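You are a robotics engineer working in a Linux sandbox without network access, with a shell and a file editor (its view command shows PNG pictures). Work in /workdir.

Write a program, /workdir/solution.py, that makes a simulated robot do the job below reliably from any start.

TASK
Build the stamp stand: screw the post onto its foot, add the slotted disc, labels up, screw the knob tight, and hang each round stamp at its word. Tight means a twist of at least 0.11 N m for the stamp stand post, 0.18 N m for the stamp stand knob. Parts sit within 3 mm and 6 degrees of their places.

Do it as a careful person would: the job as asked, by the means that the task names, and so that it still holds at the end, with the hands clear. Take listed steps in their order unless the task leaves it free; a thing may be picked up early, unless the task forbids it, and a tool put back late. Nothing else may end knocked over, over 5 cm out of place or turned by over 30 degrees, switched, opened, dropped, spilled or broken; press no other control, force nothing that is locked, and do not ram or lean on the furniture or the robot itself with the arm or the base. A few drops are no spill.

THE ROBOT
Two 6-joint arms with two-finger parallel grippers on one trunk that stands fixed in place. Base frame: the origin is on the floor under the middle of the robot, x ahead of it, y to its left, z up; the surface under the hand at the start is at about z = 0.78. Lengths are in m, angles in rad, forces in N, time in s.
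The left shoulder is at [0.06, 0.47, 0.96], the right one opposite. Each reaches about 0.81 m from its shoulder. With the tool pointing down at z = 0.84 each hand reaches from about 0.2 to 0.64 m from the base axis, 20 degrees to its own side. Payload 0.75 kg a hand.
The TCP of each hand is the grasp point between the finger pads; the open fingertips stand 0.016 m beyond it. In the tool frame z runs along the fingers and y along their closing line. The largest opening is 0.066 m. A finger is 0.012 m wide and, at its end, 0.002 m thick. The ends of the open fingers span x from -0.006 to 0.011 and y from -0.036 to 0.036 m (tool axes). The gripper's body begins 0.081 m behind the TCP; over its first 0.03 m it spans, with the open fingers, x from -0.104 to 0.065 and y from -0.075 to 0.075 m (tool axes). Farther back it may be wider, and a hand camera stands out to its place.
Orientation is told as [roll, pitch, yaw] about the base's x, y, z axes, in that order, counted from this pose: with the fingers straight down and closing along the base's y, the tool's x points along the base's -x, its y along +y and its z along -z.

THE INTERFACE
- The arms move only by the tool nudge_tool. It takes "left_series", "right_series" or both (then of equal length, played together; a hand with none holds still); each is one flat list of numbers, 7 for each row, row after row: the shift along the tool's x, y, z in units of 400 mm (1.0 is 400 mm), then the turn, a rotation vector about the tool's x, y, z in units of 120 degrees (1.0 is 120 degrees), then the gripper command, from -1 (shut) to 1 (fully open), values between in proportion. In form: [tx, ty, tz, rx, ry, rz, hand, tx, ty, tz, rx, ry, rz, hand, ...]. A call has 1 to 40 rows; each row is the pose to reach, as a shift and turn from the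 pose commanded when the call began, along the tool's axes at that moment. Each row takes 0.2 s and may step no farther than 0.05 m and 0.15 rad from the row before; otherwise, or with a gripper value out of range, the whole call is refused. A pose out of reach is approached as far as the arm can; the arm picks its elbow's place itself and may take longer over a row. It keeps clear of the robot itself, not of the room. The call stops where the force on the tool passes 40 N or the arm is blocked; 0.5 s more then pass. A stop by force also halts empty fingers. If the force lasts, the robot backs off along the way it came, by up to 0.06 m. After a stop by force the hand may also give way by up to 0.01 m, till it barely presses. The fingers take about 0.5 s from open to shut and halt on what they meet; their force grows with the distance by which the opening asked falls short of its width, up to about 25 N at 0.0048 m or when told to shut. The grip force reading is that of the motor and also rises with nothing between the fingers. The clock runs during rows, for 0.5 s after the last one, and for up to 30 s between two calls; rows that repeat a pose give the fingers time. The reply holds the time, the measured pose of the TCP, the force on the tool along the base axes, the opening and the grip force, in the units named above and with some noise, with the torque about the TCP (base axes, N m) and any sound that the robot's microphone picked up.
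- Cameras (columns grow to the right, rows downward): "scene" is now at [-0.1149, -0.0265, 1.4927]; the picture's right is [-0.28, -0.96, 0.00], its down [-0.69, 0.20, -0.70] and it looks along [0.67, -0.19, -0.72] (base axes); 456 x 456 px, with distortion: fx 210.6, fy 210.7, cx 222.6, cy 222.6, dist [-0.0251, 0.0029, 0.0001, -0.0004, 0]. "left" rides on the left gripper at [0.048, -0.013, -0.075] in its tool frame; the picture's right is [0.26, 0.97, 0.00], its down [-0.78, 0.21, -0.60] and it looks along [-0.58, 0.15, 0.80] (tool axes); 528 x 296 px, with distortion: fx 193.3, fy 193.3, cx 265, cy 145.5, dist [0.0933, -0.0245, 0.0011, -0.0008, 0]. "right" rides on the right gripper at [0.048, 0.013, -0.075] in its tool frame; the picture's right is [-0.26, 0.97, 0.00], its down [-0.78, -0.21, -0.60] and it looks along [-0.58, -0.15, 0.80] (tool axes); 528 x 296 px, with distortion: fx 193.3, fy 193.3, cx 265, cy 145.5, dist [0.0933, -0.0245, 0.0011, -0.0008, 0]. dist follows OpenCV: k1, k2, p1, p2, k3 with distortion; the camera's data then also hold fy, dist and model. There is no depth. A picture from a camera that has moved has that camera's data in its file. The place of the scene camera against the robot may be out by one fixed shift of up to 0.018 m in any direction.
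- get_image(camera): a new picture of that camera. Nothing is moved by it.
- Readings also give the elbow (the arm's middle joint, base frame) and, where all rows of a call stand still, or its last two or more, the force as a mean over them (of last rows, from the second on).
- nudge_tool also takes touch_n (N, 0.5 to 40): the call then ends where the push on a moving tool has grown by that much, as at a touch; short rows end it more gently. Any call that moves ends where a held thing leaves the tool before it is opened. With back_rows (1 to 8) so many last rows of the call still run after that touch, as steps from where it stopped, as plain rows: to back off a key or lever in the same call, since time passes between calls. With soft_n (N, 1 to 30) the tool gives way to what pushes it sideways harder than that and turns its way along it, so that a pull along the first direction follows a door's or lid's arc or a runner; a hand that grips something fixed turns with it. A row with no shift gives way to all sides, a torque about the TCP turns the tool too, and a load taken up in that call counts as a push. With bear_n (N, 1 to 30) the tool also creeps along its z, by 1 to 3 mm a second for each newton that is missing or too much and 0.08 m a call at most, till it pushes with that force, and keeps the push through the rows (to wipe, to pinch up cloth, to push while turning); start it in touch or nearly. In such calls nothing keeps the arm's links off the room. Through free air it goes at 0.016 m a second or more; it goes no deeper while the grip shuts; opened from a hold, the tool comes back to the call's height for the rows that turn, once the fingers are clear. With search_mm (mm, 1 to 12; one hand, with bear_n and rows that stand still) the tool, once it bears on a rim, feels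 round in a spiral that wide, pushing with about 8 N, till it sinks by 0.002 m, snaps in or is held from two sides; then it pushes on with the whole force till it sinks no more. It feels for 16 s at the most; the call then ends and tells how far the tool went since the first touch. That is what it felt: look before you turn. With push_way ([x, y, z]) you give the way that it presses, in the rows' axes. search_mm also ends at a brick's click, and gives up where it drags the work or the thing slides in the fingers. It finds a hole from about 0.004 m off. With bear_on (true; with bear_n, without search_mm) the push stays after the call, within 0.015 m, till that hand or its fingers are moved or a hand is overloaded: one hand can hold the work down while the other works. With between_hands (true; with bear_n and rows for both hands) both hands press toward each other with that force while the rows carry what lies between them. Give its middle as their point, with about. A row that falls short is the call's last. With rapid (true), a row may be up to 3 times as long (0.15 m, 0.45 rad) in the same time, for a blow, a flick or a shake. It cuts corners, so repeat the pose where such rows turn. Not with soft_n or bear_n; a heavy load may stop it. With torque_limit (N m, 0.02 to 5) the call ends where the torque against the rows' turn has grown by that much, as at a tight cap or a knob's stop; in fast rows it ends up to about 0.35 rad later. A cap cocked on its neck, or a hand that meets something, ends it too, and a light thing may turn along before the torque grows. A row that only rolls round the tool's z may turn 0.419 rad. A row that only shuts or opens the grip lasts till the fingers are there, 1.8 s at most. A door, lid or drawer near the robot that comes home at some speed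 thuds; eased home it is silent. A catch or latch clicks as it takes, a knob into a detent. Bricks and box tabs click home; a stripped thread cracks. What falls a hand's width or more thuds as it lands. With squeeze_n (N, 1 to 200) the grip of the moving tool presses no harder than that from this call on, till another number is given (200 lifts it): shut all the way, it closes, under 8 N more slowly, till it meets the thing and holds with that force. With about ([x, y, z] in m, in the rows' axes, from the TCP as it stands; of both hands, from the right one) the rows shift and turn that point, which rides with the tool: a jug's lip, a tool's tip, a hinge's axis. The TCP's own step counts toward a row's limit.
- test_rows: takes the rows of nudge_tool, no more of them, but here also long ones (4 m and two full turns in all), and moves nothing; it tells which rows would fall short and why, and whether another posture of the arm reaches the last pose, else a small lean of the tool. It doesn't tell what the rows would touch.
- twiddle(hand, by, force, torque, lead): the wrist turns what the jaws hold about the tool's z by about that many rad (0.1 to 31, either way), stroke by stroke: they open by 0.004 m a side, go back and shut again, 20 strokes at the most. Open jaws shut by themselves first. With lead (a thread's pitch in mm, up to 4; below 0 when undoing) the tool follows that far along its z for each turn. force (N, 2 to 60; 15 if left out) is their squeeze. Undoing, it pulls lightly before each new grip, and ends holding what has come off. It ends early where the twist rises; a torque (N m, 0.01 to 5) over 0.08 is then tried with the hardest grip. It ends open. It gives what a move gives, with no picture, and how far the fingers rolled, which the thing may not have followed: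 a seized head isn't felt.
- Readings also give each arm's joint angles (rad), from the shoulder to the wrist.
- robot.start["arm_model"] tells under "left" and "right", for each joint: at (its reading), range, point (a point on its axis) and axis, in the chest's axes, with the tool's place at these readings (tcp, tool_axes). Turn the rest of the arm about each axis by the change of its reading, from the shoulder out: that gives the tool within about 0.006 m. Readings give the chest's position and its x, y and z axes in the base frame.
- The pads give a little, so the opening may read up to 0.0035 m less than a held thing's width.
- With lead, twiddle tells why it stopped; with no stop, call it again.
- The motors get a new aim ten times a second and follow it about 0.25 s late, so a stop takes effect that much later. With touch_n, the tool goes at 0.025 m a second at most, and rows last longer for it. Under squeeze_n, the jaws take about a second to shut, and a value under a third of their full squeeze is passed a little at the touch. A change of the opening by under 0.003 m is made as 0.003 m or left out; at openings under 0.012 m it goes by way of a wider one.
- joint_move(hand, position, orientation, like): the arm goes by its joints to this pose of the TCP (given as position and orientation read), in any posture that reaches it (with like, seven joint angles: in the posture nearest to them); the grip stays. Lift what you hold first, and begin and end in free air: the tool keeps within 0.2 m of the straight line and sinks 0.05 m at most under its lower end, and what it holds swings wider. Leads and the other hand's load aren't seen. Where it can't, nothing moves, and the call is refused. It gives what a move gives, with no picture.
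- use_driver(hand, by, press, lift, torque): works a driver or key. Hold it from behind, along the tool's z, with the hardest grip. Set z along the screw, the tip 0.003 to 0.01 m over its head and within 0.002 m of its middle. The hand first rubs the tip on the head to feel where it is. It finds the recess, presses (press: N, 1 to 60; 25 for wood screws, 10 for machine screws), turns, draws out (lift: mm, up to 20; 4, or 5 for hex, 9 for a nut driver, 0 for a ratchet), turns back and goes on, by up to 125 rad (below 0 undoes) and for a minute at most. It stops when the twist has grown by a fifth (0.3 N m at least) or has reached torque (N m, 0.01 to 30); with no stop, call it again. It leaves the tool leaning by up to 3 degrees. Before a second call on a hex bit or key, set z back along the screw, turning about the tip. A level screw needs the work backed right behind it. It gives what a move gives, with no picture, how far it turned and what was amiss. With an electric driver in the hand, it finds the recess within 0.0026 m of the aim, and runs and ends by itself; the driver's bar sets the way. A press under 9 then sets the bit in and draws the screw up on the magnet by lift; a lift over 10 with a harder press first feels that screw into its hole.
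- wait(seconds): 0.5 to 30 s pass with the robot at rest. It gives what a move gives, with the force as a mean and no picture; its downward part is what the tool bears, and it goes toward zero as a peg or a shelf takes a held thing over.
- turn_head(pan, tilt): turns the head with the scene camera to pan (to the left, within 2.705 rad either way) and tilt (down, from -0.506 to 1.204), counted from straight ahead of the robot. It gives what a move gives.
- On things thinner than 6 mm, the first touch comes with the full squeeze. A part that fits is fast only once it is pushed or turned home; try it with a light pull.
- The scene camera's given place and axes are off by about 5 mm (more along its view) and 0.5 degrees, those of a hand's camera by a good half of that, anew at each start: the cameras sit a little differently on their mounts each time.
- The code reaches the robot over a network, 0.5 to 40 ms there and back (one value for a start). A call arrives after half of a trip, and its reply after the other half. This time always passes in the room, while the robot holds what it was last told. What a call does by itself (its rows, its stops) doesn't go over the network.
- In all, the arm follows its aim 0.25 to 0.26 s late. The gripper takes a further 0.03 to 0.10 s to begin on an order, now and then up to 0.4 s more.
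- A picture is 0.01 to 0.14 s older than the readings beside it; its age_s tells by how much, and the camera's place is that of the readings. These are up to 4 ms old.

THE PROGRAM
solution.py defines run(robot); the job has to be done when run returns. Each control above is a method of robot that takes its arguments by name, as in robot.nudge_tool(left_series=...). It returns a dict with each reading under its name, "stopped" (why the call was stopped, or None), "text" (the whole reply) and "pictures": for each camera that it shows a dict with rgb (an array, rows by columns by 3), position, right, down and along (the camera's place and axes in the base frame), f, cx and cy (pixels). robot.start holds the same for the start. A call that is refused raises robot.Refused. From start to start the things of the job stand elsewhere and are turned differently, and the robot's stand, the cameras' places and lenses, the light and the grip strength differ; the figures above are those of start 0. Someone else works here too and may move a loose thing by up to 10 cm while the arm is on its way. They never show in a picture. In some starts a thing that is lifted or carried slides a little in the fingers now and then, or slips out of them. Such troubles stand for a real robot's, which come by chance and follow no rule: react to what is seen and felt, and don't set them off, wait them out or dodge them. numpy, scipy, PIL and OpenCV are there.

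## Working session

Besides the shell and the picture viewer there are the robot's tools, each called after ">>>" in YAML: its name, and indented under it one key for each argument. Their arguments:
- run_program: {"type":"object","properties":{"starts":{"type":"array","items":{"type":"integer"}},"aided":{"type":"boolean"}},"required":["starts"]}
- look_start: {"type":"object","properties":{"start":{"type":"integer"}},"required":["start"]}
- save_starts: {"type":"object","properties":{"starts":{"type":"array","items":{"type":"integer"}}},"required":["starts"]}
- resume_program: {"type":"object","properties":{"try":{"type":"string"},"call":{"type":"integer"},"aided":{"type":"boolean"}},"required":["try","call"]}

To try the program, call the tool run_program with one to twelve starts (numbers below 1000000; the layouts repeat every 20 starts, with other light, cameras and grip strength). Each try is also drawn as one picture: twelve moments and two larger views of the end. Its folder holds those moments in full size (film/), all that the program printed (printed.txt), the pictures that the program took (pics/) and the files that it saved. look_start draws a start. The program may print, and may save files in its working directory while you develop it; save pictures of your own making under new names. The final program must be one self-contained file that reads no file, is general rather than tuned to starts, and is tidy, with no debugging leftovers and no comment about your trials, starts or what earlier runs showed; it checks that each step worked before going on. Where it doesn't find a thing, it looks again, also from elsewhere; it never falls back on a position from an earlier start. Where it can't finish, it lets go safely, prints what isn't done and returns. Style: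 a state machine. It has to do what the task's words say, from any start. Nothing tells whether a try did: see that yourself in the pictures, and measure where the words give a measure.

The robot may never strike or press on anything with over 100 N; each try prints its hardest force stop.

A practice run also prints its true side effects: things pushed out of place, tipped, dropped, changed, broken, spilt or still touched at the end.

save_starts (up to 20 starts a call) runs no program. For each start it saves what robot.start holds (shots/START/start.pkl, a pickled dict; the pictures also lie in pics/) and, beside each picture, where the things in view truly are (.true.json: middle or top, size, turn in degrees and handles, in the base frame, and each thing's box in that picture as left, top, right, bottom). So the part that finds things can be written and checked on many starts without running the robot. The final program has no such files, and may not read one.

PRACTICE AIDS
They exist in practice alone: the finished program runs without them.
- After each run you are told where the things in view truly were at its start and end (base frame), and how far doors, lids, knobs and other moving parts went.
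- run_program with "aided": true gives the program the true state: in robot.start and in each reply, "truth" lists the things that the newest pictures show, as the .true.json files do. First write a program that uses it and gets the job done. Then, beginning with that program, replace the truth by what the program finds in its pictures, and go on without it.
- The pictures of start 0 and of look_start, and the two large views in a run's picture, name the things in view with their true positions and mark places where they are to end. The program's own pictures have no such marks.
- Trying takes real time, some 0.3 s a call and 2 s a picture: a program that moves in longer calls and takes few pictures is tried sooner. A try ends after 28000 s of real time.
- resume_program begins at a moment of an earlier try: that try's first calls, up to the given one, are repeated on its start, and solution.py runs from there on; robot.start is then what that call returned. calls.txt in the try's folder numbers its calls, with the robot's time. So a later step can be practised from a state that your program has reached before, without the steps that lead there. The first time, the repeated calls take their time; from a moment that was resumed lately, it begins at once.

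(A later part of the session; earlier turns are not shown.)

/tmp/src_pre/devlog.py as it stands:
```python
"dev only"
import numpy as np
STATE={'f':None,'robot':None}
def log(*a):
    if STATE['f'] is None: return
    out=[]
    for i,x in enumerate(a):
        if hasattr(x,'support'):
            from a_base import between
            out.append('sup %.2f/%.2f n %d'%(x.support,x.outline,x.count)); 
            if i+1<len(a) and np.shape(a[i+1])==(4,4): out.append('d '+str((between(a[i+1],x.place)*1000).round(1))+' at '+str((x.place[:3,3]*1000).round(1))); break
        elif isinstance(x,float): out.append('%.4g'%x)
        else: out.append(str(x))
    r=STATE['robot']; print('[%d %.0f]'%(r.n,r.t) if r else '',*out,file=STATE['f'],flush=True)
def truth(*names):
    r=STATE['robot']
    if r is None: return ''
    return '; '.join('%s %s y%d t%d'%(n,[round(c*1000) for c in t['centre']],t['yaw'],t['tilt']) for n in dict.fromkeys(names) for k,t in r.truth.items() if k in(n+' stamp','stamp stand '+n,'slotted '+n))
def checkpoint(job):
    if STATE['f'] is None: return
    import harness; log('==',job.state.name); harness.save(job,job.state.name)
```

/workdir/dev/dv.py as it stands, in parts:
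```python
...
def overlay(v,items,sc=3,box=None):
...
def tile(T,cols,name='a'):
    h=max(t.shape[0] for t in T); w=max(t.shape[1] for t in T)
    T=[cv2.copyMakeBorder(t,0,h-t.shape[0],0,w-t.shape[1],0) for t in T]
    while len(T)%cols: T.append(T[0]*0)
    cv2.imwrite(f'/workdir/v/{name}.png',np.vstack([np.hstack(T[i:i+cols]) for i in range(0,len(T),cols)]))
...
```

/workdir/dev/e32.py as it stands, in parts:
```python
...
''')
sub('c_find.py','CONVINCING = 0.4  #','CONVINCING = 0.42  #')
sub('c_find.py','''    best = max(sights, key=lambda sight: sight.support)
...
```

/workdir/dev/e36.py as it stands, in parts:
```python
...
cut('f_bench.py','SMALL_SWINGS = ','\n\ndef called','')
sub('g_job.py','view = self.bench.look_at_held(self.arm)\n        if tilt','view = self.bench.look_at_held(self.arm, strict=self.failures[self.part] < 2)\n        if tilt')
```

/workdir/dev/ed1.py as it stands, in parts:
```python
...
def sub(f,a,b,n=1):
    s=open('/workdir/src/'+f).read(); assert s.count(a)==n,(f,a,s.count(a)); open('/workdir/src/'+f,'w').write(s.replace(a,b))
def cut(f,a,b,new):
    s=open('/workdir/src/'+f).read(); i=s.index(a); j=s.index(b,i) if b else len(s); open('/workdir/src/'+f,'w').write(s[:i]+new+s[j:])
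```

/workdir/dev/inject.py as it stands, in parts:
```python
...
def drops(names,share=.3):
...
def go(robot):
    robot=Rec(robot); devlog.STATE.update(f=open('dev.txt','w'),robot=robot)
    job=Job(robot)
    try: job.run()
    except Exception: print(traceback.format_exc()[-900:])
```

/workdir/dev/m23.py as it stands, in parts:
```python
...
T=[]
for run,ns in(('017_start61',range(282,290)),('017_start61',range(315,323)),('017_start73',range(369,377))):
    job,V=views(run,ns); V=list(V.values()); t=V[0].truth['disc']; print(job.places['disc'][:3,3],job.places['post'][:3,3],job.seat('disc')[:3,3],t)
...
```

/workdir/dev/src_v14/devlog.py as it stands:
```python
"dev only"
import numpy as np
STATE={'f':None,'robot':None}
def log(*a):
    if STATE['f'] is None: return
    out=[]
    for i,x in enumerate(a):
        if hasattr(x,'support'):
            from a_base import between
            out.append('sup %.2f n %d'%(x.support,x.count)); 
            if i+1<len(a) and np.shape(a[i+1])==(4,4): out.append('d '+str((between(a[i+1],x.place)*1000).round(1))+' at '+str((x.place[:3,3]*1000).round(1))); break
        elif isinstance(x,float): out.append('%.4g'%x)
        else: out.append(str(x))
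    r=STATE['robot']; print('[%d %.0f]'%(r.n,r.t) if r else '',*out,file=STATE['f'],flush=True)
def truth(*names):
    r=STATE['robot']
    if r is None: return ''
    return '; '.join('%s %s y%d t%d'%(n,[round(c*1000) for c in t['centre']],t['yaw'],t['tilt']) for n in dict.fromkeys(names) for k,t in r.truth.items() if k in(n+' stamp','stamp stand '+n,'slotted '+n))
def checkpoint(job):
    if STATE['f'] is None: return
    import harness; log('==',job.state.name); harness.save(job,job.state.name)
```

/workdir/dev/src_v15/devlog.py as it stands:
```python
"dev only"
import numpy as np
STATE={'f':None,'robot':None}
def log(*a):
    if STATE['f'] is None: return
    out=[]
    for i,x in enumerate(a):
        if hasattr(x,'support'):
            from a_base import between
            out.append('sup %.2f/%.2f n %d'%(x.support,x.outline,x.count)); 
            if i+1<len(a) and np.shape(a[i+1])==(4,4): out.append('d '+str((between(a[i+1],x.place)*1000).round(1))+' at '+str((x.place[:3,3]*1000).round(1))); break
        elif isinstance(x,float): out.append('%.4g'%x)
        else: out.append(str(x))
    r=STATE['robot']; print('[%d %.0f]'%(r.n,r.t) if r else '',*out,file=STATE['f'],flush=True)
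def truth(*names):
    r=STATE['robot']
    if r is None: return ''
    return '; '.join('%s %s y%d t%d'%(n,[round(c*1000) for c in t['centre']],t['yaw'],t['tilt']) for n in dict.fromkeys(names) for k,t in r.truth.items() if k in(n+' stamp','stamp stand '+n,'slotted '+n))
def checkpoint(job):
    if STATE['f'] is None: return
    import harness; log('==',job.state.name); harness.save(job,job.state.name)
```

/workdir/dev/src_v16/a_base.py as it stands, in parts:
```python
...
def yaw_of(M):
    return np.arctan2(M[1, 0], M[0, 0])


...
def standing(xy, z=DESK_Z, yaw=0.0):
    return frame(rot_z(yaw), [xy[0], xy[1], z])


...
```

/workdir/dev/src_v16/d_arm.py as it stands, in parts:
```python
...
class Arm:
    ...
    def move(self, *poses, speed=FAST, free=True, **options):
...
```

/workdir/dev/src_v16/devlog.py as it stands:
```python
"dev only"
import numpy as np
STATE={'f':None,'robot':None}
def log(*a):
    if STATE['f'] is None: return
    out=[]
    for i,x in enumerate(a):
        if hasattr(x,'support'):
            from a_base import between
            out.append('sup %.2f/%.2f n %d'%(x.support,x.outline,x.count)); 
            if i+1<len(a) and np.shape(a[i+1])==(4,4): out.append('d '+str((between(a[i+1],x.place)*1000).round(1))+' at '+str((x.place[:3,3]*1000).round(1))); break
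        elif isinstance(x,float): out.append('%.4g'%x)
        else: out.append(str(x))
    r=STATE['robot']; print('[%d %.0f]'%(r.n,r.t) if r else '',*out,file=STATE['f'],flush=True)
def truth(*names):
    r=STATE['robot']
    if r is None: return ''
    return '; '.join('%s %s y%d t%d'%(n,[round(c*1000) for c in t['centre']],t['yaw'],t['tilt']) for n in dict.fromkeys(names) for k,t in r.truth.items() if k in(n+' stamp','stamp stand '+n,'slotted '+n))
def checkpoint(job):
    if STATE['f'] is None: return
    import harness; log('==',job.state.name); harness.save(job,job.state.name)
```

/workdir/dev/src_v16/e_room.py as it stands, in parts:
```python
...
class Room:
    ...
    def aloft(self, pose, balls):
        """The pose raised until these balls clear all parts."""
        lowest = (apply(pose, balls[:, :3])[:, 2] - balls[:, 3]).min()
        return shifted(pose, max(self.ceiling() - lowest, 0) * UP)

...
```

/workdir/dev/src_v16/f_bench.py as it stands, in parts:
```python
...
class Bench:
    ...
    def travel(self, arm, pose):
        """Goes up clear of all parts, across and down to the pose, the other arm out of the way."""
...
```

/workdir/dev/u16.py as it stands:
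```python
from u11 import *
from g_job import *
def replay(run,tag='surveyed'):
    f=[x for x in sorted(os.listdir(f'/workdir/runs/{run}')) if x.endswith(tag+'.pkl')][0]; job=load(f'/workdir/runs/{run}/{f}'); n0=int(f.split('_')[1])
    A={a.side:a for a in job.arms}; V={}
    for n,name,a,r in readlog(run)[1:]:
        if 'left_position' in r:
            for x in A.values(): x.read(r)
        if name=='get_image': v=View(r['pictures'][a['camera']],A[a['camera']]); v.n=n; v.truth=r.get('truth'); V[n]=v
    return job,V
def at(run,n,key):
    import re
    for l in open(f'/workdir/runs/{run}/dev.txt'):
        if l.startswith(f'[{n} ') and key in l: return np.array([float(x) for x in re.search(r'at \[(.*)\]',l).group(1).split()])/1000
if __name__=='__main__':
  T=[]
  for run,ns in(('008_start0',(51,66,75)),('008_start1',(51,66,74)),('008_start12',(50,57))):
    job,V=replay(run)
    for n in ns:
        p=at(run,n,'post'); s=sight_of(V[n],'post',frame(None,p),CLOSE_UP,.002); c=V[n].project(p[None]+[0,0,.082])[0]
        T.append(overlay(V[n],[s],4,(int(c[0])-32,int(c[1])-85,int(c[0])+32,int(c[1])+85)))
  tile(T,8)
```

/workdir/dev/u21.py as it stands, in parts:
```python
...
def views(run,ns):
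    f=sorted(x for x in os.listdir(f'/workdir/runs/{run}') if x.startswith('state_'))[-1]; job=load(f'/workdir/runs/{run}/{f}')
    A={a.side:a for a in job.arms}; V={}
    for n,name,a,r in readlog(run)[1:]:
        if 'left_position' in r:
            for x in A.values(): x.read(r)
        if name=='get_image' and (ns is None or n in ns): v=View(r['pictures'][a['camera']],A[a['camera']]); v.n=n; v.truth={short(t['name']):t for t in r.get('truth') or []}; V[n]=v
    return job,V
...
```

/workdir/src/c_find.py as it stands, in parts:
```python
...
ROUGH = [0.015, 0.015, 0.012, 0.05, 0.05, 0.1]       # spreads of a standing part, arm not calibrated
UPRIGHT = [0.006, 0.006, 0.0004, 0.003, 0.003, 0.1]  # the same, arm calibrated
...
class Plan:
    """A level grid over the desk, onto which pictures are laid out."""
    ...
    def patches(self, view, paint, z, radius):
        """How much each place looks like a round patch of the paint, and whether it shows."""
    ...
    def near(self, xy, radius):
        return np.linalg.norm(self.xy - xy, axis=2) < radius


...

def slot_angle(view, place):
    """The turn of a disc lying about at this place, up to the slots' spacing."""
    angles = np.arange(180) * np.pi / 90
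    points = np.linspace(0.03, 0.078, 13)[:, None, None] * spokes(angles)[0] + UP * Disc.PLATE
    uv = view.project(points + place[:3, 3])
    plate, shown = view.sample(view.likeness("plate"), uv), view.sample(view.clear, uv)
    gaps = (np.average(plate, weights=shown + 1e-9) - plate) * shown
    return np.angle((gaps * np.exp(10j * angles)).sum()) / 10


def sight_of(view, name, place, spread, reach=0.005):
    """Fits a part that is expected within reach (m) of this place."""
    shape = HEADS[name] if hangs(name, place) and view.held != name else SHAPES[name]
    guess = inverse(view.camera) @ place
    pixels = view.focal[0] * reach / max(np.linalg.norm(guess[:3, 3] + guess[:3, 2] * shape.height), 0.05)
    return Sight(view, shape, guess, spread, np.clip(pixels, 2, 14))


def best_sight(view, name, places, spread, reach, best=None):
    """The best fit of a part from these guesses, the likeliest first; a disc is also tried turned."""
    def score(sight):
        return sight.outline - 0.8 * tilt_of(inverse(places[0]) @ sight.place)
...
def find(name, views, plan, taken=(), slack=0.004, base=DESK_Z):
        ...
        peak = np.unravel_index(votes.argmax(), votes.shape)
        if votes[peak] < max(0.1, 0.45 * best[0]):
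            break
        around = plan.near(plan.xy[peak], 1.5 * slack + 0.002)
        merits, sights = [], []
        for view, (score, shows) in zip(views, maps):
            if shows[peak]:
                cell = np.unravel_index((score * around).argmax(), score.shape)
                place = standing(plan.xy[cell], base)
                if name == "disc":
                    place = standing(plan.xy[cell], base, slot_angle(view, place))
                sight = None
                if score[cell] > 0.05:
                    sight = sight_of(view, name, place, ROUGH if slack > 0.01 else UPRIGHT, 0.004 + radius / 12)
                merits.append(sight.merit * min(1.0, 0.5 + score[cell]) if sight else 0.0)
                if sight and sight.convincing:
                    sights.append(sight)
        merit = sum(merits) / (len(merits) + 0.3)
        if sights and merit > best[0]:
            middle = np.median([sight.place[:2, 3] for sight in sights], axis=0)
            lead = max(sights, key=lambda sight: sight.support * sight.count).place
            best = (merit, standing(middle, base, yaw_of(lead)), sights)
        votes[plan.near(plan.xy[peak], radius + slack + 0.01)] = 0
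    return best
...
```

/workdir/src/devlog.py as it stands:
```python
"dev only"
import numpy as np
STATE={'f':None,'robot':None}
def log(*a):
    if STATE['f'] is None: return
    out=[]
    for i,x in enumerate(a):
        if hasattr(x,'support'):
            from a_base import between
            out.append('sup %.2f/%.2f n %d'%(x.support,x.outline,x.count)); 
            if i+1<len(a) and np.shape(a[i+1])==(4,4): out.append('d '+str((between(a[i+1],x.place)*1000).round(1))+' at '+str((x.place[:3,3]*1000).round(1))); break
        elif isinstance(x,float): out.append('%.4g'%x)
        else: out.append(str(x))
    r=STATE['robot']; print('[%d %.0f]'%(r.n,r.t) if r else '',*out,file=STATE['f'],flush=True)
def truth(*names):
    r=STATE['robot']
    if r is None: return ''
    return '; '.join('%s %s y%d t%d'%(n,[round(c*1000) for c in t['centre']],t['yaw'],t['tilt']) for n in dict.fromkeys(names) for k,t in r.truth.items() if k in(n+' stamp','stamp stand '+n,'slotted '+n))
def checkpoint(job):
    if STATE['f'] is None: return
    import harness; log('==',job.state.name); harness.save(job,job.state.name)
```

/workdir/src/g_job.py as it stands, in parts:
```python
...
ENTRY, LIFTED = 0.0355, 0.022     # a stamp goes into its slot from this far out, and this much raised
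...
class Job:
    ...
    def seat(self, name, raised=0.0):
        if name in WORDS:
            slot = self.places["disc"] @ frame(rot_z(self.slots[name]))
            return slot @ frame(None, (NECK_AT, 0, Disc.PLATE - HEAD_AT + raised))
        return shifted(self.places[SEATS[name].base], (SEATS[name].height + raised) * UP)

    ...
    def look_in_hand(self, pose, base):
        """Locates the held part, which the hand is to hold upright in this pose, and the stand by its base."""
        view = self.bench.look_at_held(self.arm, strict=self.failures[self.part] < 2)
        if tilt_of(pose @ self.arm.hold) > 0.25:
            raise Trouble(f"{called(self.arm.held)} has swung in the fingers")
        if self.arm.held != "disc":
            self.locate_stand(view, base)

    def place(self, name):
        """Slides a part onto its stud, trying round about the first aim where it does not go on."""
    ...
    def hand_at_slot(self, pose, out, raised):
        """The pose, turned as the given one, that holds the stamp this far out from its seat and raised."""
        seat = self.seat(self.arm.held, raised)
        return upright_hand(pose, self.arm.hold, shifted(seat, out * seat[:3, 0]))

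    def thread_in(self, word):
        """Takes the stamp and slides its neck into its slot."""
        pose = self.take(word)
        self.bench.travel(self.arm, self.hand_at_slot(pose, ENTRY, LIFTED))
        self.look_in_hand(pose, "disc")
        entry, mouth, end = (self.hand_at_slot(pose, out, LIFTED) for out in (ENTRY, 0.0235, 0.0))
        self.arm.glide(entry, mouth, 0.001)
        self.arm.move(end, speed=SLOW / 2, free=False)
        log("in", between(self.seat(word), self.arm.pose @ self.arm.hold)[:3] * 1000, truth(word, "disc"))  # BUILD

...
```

View /workdir/v/a.png

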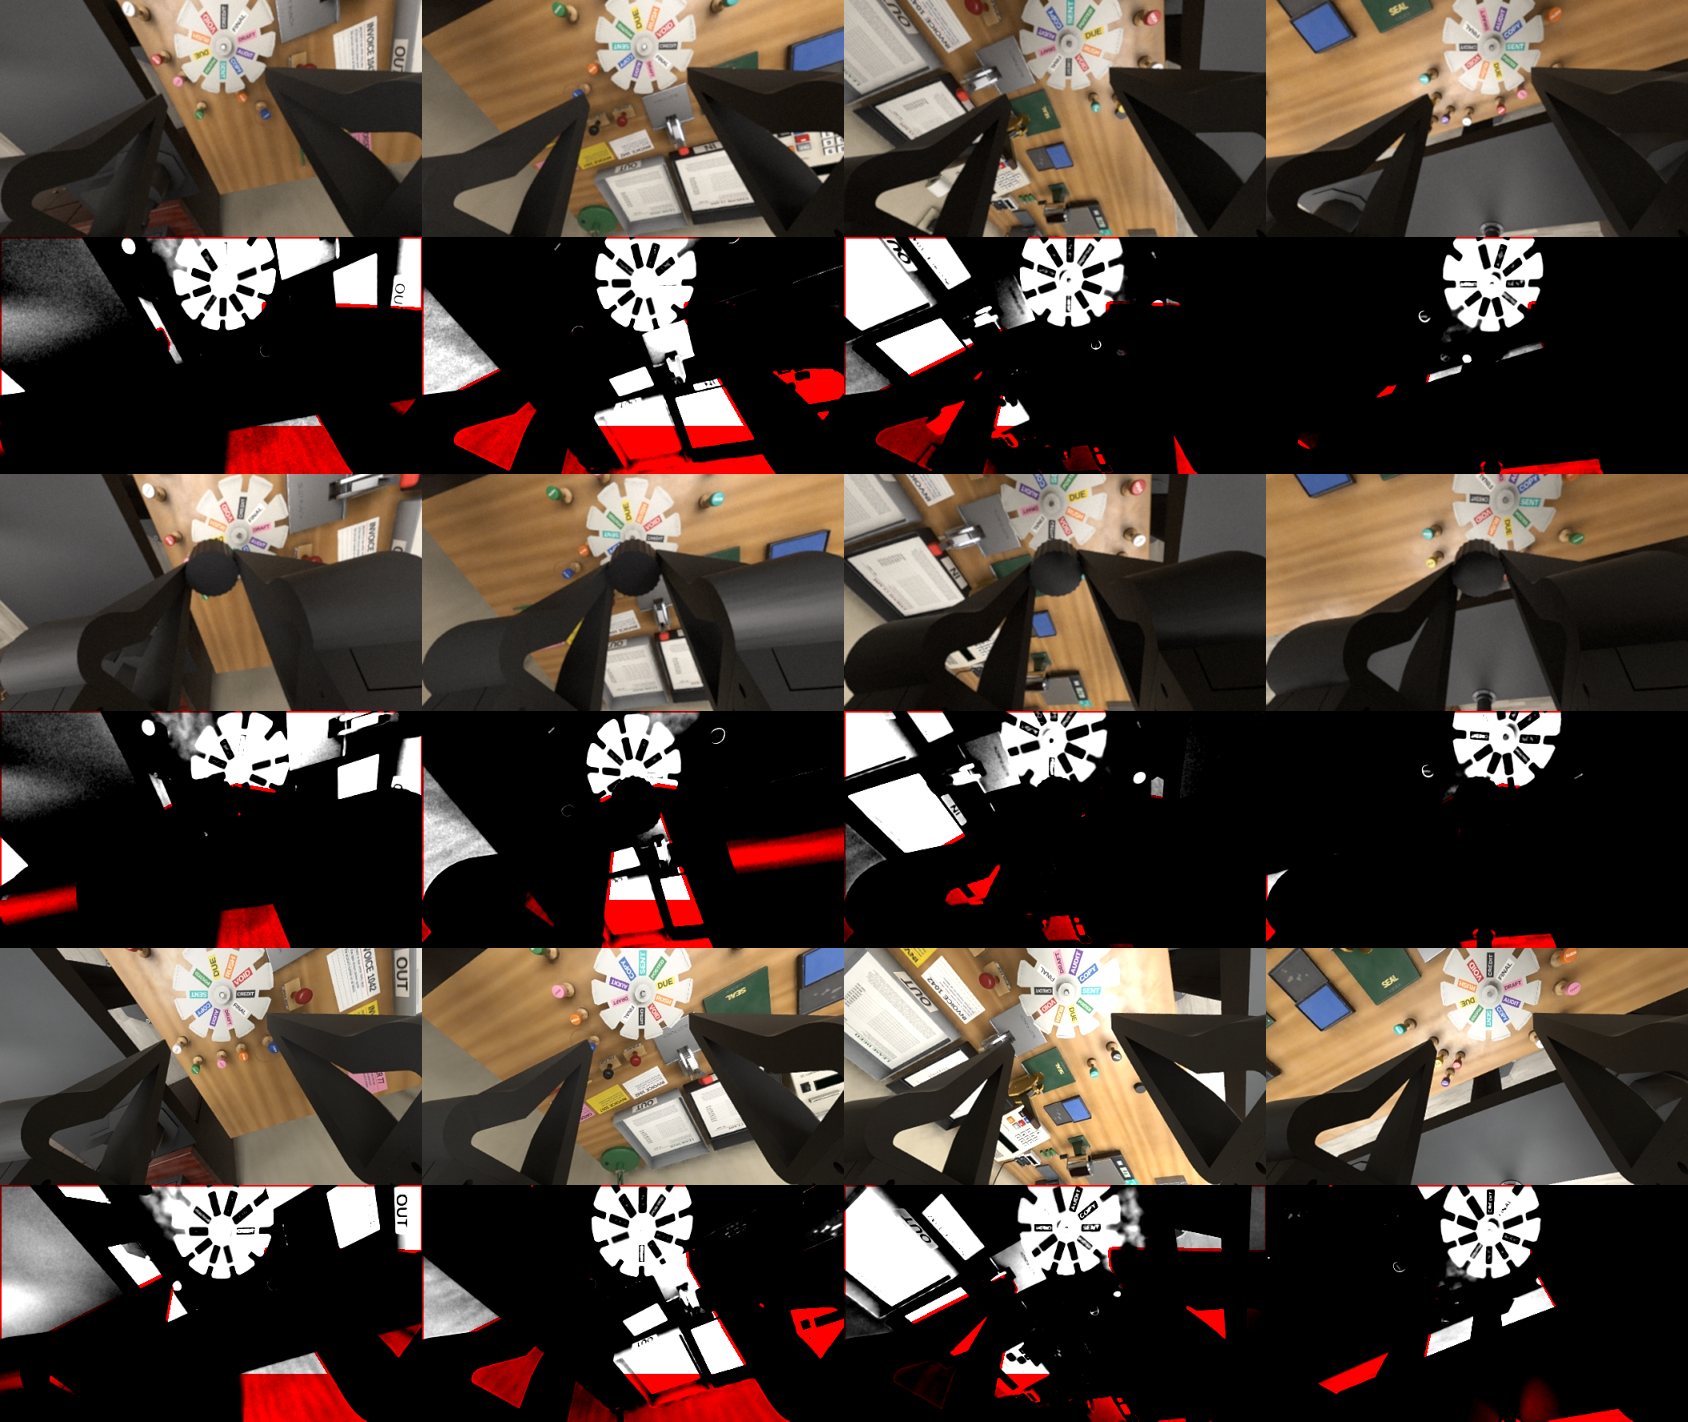

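```bash
cd /workdir/dev; cat > m24.py <<'E'
from u21 import *
T=[]
for run,ns in(('017_start61',range(282,290)),('017_start61',range(315,323)),('017_start73',range(369,377)),('017_start73',range(403,411))):
    job,V=views(run,ns); V=list(V.values()); t=V[0].truth['disc']
    plan=Plan(); base=job.seat('disc')[2,3]; c=np.array(t['centre'][:2]); print(run,base,c,t['yaw']%36)
    maps=[plan.patches(v,'plate',base+.004,.084) for v in V]; size=5
    votes=sum(cv2.blur(cv2.dilate(s,np.ones((size,size))),(size,size))*sh for s,sh in maps)/(sum(sh*1. for _,sh in maps)+.5)
    peak=np.unravel_index(votes.argmax(),votes.shape); print(' peak',(plan.xy[peak]-c)*1000,votes[peak]); around=plan.near(plan.xy[peak],.008)
    for v,(sc,sh) in zip(V,maps):
        cell=np.unravel_index((sc*around).argmax(),sc.shape); p=standing(plan.xy[cell],base); p=standing(plan.xy[cell],base,slot_angle(v,p))
        s=sight_of(v,'disc',p,UPRIGHT,.011); s2=best_sight(v,'disc',[p],UPRIGHT,.011)
        print('  ',(plan.xy[cell]-c)*1000,round(np.degrees(yaw_of(p))%36),'merit %.2f %.2f'%(s.merit,s2.merit),(s2.place[:2,3]-c)*1000,np.degrees(yaw_of(s2.place))%36)
for run,ns in(('017_start78',(516,523)),('017_start14',range(470,502))):
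    job,V=views(run,ns)
    for v in V.values(): print(v.n,v.truth.get('void')); T.append(overlay(v,[],1))
tile(T[:2]+T[-10:],3)
E
rm -f ../v/a.png; python3 m24.py | cut -c1-150; grep -A22 "WRONG foot" ../runs/017_start14/dev.txt | tail -23 | cut -c1-200
```

```text
017_start61 0.8854896324362946 [ 0.4 -0.2] 16.0
 peak [-9.  1.] 0.5766021940443251
   [-9.  3.] 4 merit 0.36 0.93 [1.22 0.88] 33.91769856134645
   [-11.  -1.] 10 merit 0.32 0.93 [1.5 0.5] 33.95828692260239
   [-5. -5.] 28 merit 0.34 0.92 [1.42 1.82] 33.7661458042353
   [-5.  7.] 35 merit 0.93 0.93 [1.   1.56] 33.737583422846605
017_start61 0.8854896324362946 [ 0.4 -0.2] 16.0
 peak [-7. -1.] 0.45049958758884007
   [-7.  5.] 31 merit 0.73 0.73 [1.39 0.56] 33.88272776303584
   [-11.   5.] 14 merit 0.24 0.73 [1.84 0.9 ] 33.95300836805608
   [-5. -7.] 20 merit 0.35 0.82 [1.81 1.56] 33.69663215104072
   [-1. -5.] 30 merit 0.88 0.88 [1.12 0.9 ] 33.73274093566109
017_start73 0.8863971894484604 [ 0.46 -0.23] 27.0
 peak [-15.  -1.] 0.5129549238416884
   [-11.   5.] 22 merit 0.30 0.95 [-5.36 -3.81] 8.398437977998352
   [-15.  -5.] 7 merit 0.95 0.95 [-4.83 -3.26] 8.41164630931969
   [-19.  -1.] 33 merit 0.26 0.95 [-5.22 -2.89] 8.237088652091646
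   [-13.  -5.] 8 merit 0.96 0.96 [-5.72 -3.05] 8.273425630400446
017_start73 0.8863971894484604 [ 0.46 -0.23] 27.0
 peak [1. 3.] 0.4038914044698079
   [7. 7.] 28 merit 0.35 0.35 [12.46  9.55] 27.228496615411746
   [-5.  5.] 13 merit 0.67 0.67 [-4.55 -3.42] 8.331025895574214
   [ 5. -3.] 7 merit 0.84 0.84 [-4.86 -3.23] 8.258301484294085
   [-1. -1.] 10 merit 0.85 0.85 [-5.34 -3.43] 8.145782803192562
516 {'name': 'void stamp', 'centre': [0.465, -0.105, 0.927], 'size': [0.028, 0.028, 0.069], 'yaw': -11.0, 'tilt': 3, 'foot_top_z': [0.891, 0.962]}
523 {'name': 'void stamp', 'centre': [0.302, -0.054, 0.872], 'size': [0.028, 0.028, 0.069], 'yaw': 97.0, 'tilt': 5, 'foot_top_z': [0.837, 0.908]}
471 {'name': 'void stamp', 'centre': [0.365, -0.18, 0.814], 'size': [0.028, 0.028, 0.069], 'yaw': -69.0, 'tilt': 0, 'foot_top_z': [0.78, 0.849]}
473 {'name': 'void stamp', 'centre': [0.365, -0.18, 0.814], 'size': [0.028, 0.028, 0.069], 'yaw': -69.0, 'tilt': 0, 'foot_top_z': [0.78, 0.849]}
475 {'name': 'void stamp', 'centre': [0.365, -0.18, 0.814], 'size': [0.028, 0.028, 0.069], 'yaw': -69.0, 'tilt': 0, 'foot_top_z': [0.78, 0.849]}
477 {'name': 'void stamp', 'centre': [0.365, -0.18, 0.814], 'size': [0.028, 0.028, 0.069], 'yaw': -69.0, 'tilt': 0, 'foot_top_z': [0.78, 0.849]}
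479 {'name': 'void stamp', 'centre': [0.365, -0.18, 0.814], 'size': [0.028, 0.028, 0.069], 'yaw': -69.0, 'tilt': 0, 'foot_top_z': [0.78, 0.849]}
483 {'name': 'void stamp', 'centre': [0.292, -0.37, 0.927], 'size': [0.028, 0.028, 0.069], 'yaw': 169.0, 'tilt': 6, 'foot_top_z': [0.89, 0.963]}
491 {'name': 'void stamp', 'centre': [0.252, -0.28, 1.097], 'size': [0.028, 0.028, 0.069], 'yaw': 154.0, 'tilt': 14, 'foot_top_z': [1.059, 1.135]}
493 {'name': 'void stamp', 'centre': [0.282, -0.284, 1.096], 'size': [0.028, 0.028, 0.069], 'yaw': -117.0, 'tilt': 14, 'foot_top_z': [1.058, 1.134]}
495 {'name': 'void stamp', 'centre': [0.285, -0.252, 1.095], 'size': [0.028, 0.028, 0.069], 'yaw': -27.0, 'tilt': 15, 'foot_top_z': [1.057, 1.133]}
497 {'name': 'void stamp', 'centre': [0.254, -0.248, 1.094], 'size': [0.028, 0.028, 0.069], 'yaw': 63.0, 'tilt': 14, 'foot_top_z': [1.056, 1.133]}
500 {'name': 'void stamp', 'centre': [0.29, -0.32, 1.015], 'size': [0.028, 0.028, 0.069], 'yaw': 142.0, 'tilt': 14, 'foot_top_z': [0.977, 1.053]}
[475 853] WRONG foot [-42.72  37.38]
[475 853] == HANG_STAMP
[475 853] take void 0.1846 0
[477 858] locate void sup 0.76/0.82 n 68 d [ 0.6  0.3 -0.2  3.8 -0.8  0. ] at [ 360.3 -178.9  779.8]
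[479 861] locate void sup 0.77/0.92 n 73 d [ 0.6 -0.  -0.7 -0.7  0.   0. ] at [ 361.  -178.9  779.1]
[479 861] grip void [ 0.67  0.38  0.83 -1.24  6.42 -1.12] void [365, -180, 814] y-69 t0
[483 871] held void sup 0.47/0.53 n 57 d [-5.5  4.3 -0.6  6.9 64.2 -0.4] at [ 292.5 -359.3  865.7]
[483 871] locate disc sup 0.37/0.41 n 25 d [  0.7  -0.2   0.5  -0.3  -1.5 240.5] at [ 263.6 -267.   885.1]
[483 871] TROUBLE the disc is not where it was
[483 871] == RECOVER
[489 880] == SEARCH
[491 882] held void sup 0.40/0.47 n 58 d [ 0.4  1.   0.5  0.1 -9.2  0.1] at [ 254.4 -264.1 1037.4]
[493 887] held void sup 0.44/0.50 n 58 d [  3.6  -0.7  -0.6 -10.2  -0.9   0. ] at [ 263.8 -277.4 1035. ]
[495 892] held void sup 0.34/0.37 n 58 d [ 0.1  0.9  0.3  6.4 -7.2  0. ] at [ 273.  -267.8 1036.2]
[497 897] held void sup 0.26/0.33 n 61 d [-2.7  1.2 -4.8  2.4 11.8  0. ] at [ 269.4 -256.9 1030.5]
[497 897] stand by knob 0.73316294 [ 0.31 -0.3   0.91] knob [311, -304, 916] y109 t0
[497 897] == READ_LABELS
[500 908] held void sup 0.39/0.48 n 58 d [ 0.   0.3 -0.1 -2.6 12.4 -0.2] at [ 295.1 -304.   955.5]
[502 913] held void sup 0.44/0.49 n 59 d [2.3 0.6 0.5 8.6 0.7 0. ] at [ 307.9 -313.7  956.3]
[504 918] held void sup 0.32/0.38 n 60 d [-0.1  1.6 -1.3 12.5  5.8  0. ] at [ 313.  -304.2  954.9]
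[506 923] held void sup 0.30/0.37 n 59 d [-3.4  0.5 -0.1  4.8 21.8 -0. ] at [ 308.5 -293.4  956.3]
[506 923] locate disc sup 0.93/0.93 n 138 d [ 0.6  0.1  0.4 -3.3  3.1 20.2] at [ 305.7 -303.6  885. ]
[506 923] locate disc sup 0.93/0.94 n 152 d [ 0.5 -0.2  0.6  1.   0.4 -0.5] at [ 306.2 -303.8  885.6]
```

View /workdir/v/a.png

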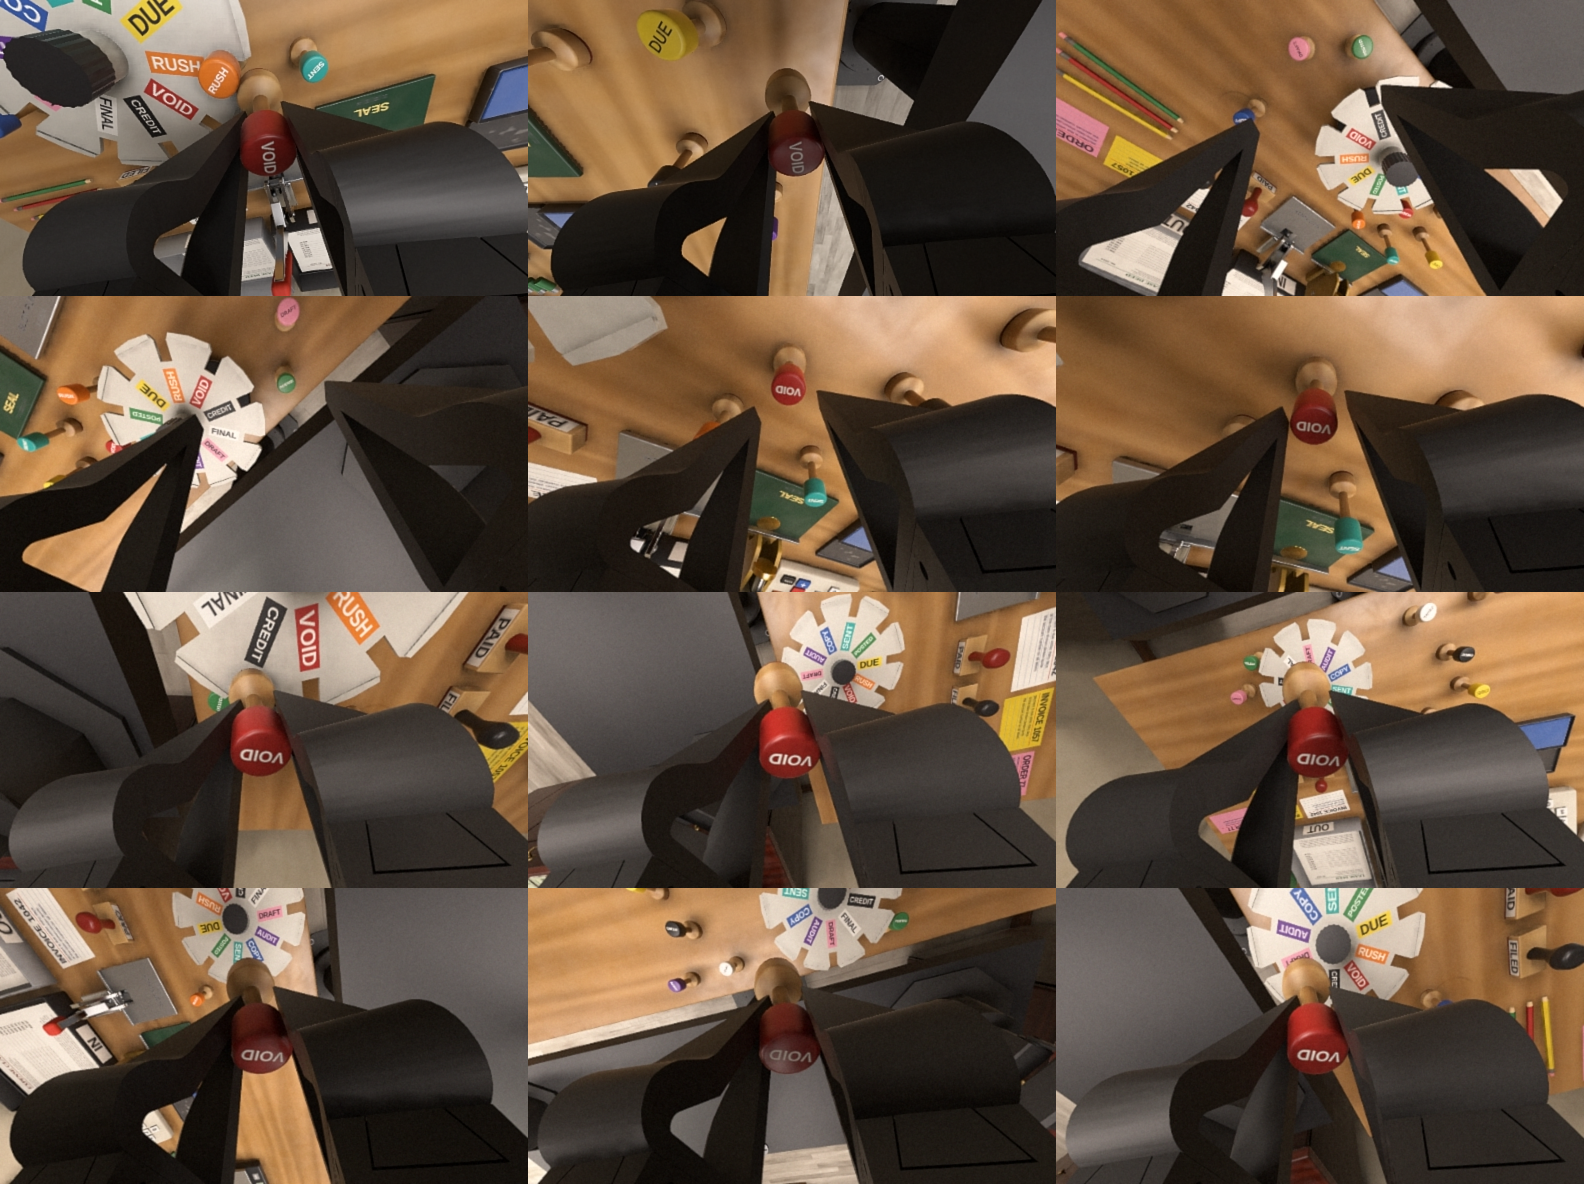

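```bash
cd /workdir/dev; python3 - <<'E'
from ed1 import *
cut('c_find.py','def slot_angle(','def sight_of(','')
cut('c_find.py','                place = standing(plan.xy[cell], base)\n','                merits.append(','''                sight = None
                if score[cell] > 0.05:
                    sight = best_sight(view, name, [standing(plan.xy[cell], base)],
                                       ROUGH if slack > 0.01 else UPRIGHT, 0.004 + radius / 12)
''')
sub('g_job.py','''        self.bench.travel(self.arm, self.hand_at_slot(pose, ENTRY, LIFTED))
        self.look_in_hand(pose, "disc")
''','''        self.bench.travel(self.arm, self.bench.aloft(self.arm, self.hand_at_slot(pose, ENTRY, LIFTED)))
        self.look_in_hand(pose, "disc")
        self.arm.move(self.hand_at_slot(pose, ENTRY, LIFTED))
        self.look_in_hand(pose, "disc")
''')
E
cat m2.py | head -40
```

```text
"calibrates from each run's survey; saves surv/RUN.pkl = (errors, truth, places)"
from harness import *
import devlog,g_job,io
from g_job import *
def short(n): return n.replace(' stamp','') if n.endswith(' stamp') else n.replace('stamp stand ','').replace('slotted ','')
class Fake:
    class Refused(Exception): pass
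    def __init__(s,run):
        s.f=open(f'/workdir/runs/{run}/log.pkl','rb'); s.start=pickle.load(s.f)[3]; s.n=0; s.t=0; s.truth={}
    def __getattr__(s,name):
        def call(**k):
            n,nm,a,r=pickle.load(s.f); assert nm==name,(nm,name); s.n=n
            for t in r.get('truth') or []: s.truth[t['name']]=t
            return r
        return call
def survey(run,cal=False):
    R=Fake(run); devlog.STATE.update(f=io.StringIO(),robot=R)
    job=g_job.Job(R); V=job.bench.survey(); T={short(k):t for k,t in R.truth.items()}
    p=f'surv/{run}.pkl'
    if cal or not os.path.exists(p):
        job.bench.calibrate(V); pickle.dump(([a.errors for a in job.arms],dict(job.places)),open(p,'wb'))
    else:
        E,P=pickle.load(open(p,'rb'))
        for a,e in zip(job.arms,E): a.set_errors(e)
        for k,x in P.items(): job.room.put(k,x); job.bench.area.append(x[:2,3])
        for v in V: v.mask_fingers()
    return job,V,T
RUNS=[r for r in sorted(os.listdir('/workdir/runs')) if r[:3]>='013' and os.path.exists(f'/workdir/runs/{r}/state_0000_SURVEY.pkl')]
if __name__=='__main__':
    k,m=int(sys.argv[1]),int(sys.argv[2])
    for run in RUNS[k::m]:
        try: job,V,T=survey(run,True)
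        except Exception as e: print(run,repr(e)); continue
        L=[l.split() for l in devlog.STATE['f'].getvalue().split('\n') if ' find ' in l][-14:]
        print(run,' '.join('%s %s'%(l[3],l[4]) for l in L),'| worst mm %.1f'%max(np.linalg.norm(job.places[n][:2,3]-T[n]['centre'][:2])*1000 for n in job.places),flush=True)
```

```bash
cd /workdir/dev; (timeout 570 python3 m2.py 0 2 > m2a.new 2>&1 &); time timeout 570 python3 m2.py 1 2 > m2b.new 2>&1; sleep 5; cat m2a.new m2b.new | sort | awk '{printf "%s %s %s %s %s | min ", $1,$2,$3,$4,$5; m=1; for(i=7;i<=29;i+=2) if($i<m){m=$i;w=$(i-1)}; print w, m, $NF}'; cat m2a.txt m2b.txt | sort | awk '{print $1,$2,$3,$NF}' | tr '\n' ';'
```

```text
013_start14 disc 0.85 foot 0.86 | min credit 0.74 6.0
013_start9 disc 0.85 foot 0.87 | min draft 0.66 8.3
014_start14 disc 0.84 foot 0.86 | min rush 0.73 5.8
014_start15 disc 0.77 foot 0.86 | min copy 0.68 3.0
014_start22 disc 0.88 foot 0.86 | min post 0.73 5.7
014_start25 disc 0.81 foot 0.82 | min draft 0.65 5.5
014_start31 disc 0.85 foot 0.79 | min draft 0.69 5.0
014_start6 disc 0.9 foot 0.87 | min rush 0.74 3.3
015_start14 disc 0.85 foot 0.86 | min rush 0.77 5.8
015_start40 disc 0.84 foot 0.85 | min rush 0.65 10.6
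015_start41 disc 0.86 foot 0.87 | min rush 0.74 3.8
015_start43 disc 0.89 foot 0.85 | min rush 0.66 3.6
015_start44 EOFError('Ran out of input') | min   input')
015_start47 disc 0.86 foot 0.82 | min due 0.63 5.2
015_start48 disc 0.86 foot 0.87 | min draft 0.68 10.5
015_start50 disc 0.87 foot 0.9 | min copy 0.72 2.8
015_start52 disc 0.88 foot 0.88 | min draft 0.69 5.1
015_start53 EOFError('Ran out of input') | min   input')
015_start56 disc 0.88 foot 0.83 | min rush 0.73 7.9
015_start57 disc 0.86 foot 0.8 | min copy 0.64 8.1
016_start14 disc 0.85 foot 0.85 | min rush 0.74 5.9
016_start61 disc 0.81 foot 0.83 | min rush 0.61 3.8
016_start64 disc 0.84 foot 0.88 | min rush 0.7 7.5
016_start68 disc 0.87 foot 0.87 | min copy 0.75 10.7
016_start73 disc 0.87 foot 0.87 | min draft 0.68 6.9
016_start76 disc 0.86 foot 0.81 | min post 0.6 8.3
016_start77 disc 0.89 foot 0.88 | min post 0.65 7.7
016_start78 disc 0.88 foot 0.86 | min credit 0.69 5.0
016_start79 disc 0.9 foot 0.88 | min post 0.7 4.0
017_start14 disc 0.84 foot 0.86 | min rush 0.76 5.9
017_start61 disc 0.82 foot 0.85 | min rush 0.64 3.9
017_start73 disc 0.86 foot 0.86 | min draft 0.7 6.7
013_start14 disc 0.84 6.1;013_start9 disc 0.85 8.3;014_start14 disc 0.71 5.8;014_start15 disc 0.71 3.3;014_start22 disc 0.87 5.6;014_start25 disc 0.8 5.4;014_start31 disc 0.85 4.9;014_start6 disc 0.75 3.3;015_start14 disc 0.85 5.8;015_start40 disc 0.84 10.7;015_start41 disc 0.85 3.7;015_start43 disc 0.88 3.6;015_start44 EOFError('Ran out input');015_start47 disc 0.77 5.3;015_start48 disc 0.86 10.2;015_start50 disc 0.87 2.7;015_start52 disc 0.88 4.7;015_start53 EOFError('Ran out input');015_start56 disc 0.78 8.1;015_start57 disc 0.86 8.0;
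real	6m56.362s
user	6m46.024s
sys	0m5.380s
```

```bash
cd /workdir; cat > solution.py <<'E'
import sys; sys.path.insert(0,'/workdir/dev')
from inject import *
def run(robot):
    seed=int(abs(robot.start['right_position'][0])*1e4+abs(robot.start['left_position'][1])*1e4)
    print('seed',seed)
    drops(['post','disc','knob','stamp','-stamp','-stamp','-stamp','stamp'],.2+seed%5*.1)
    go(robot)
E
```

```text
(no output)
```

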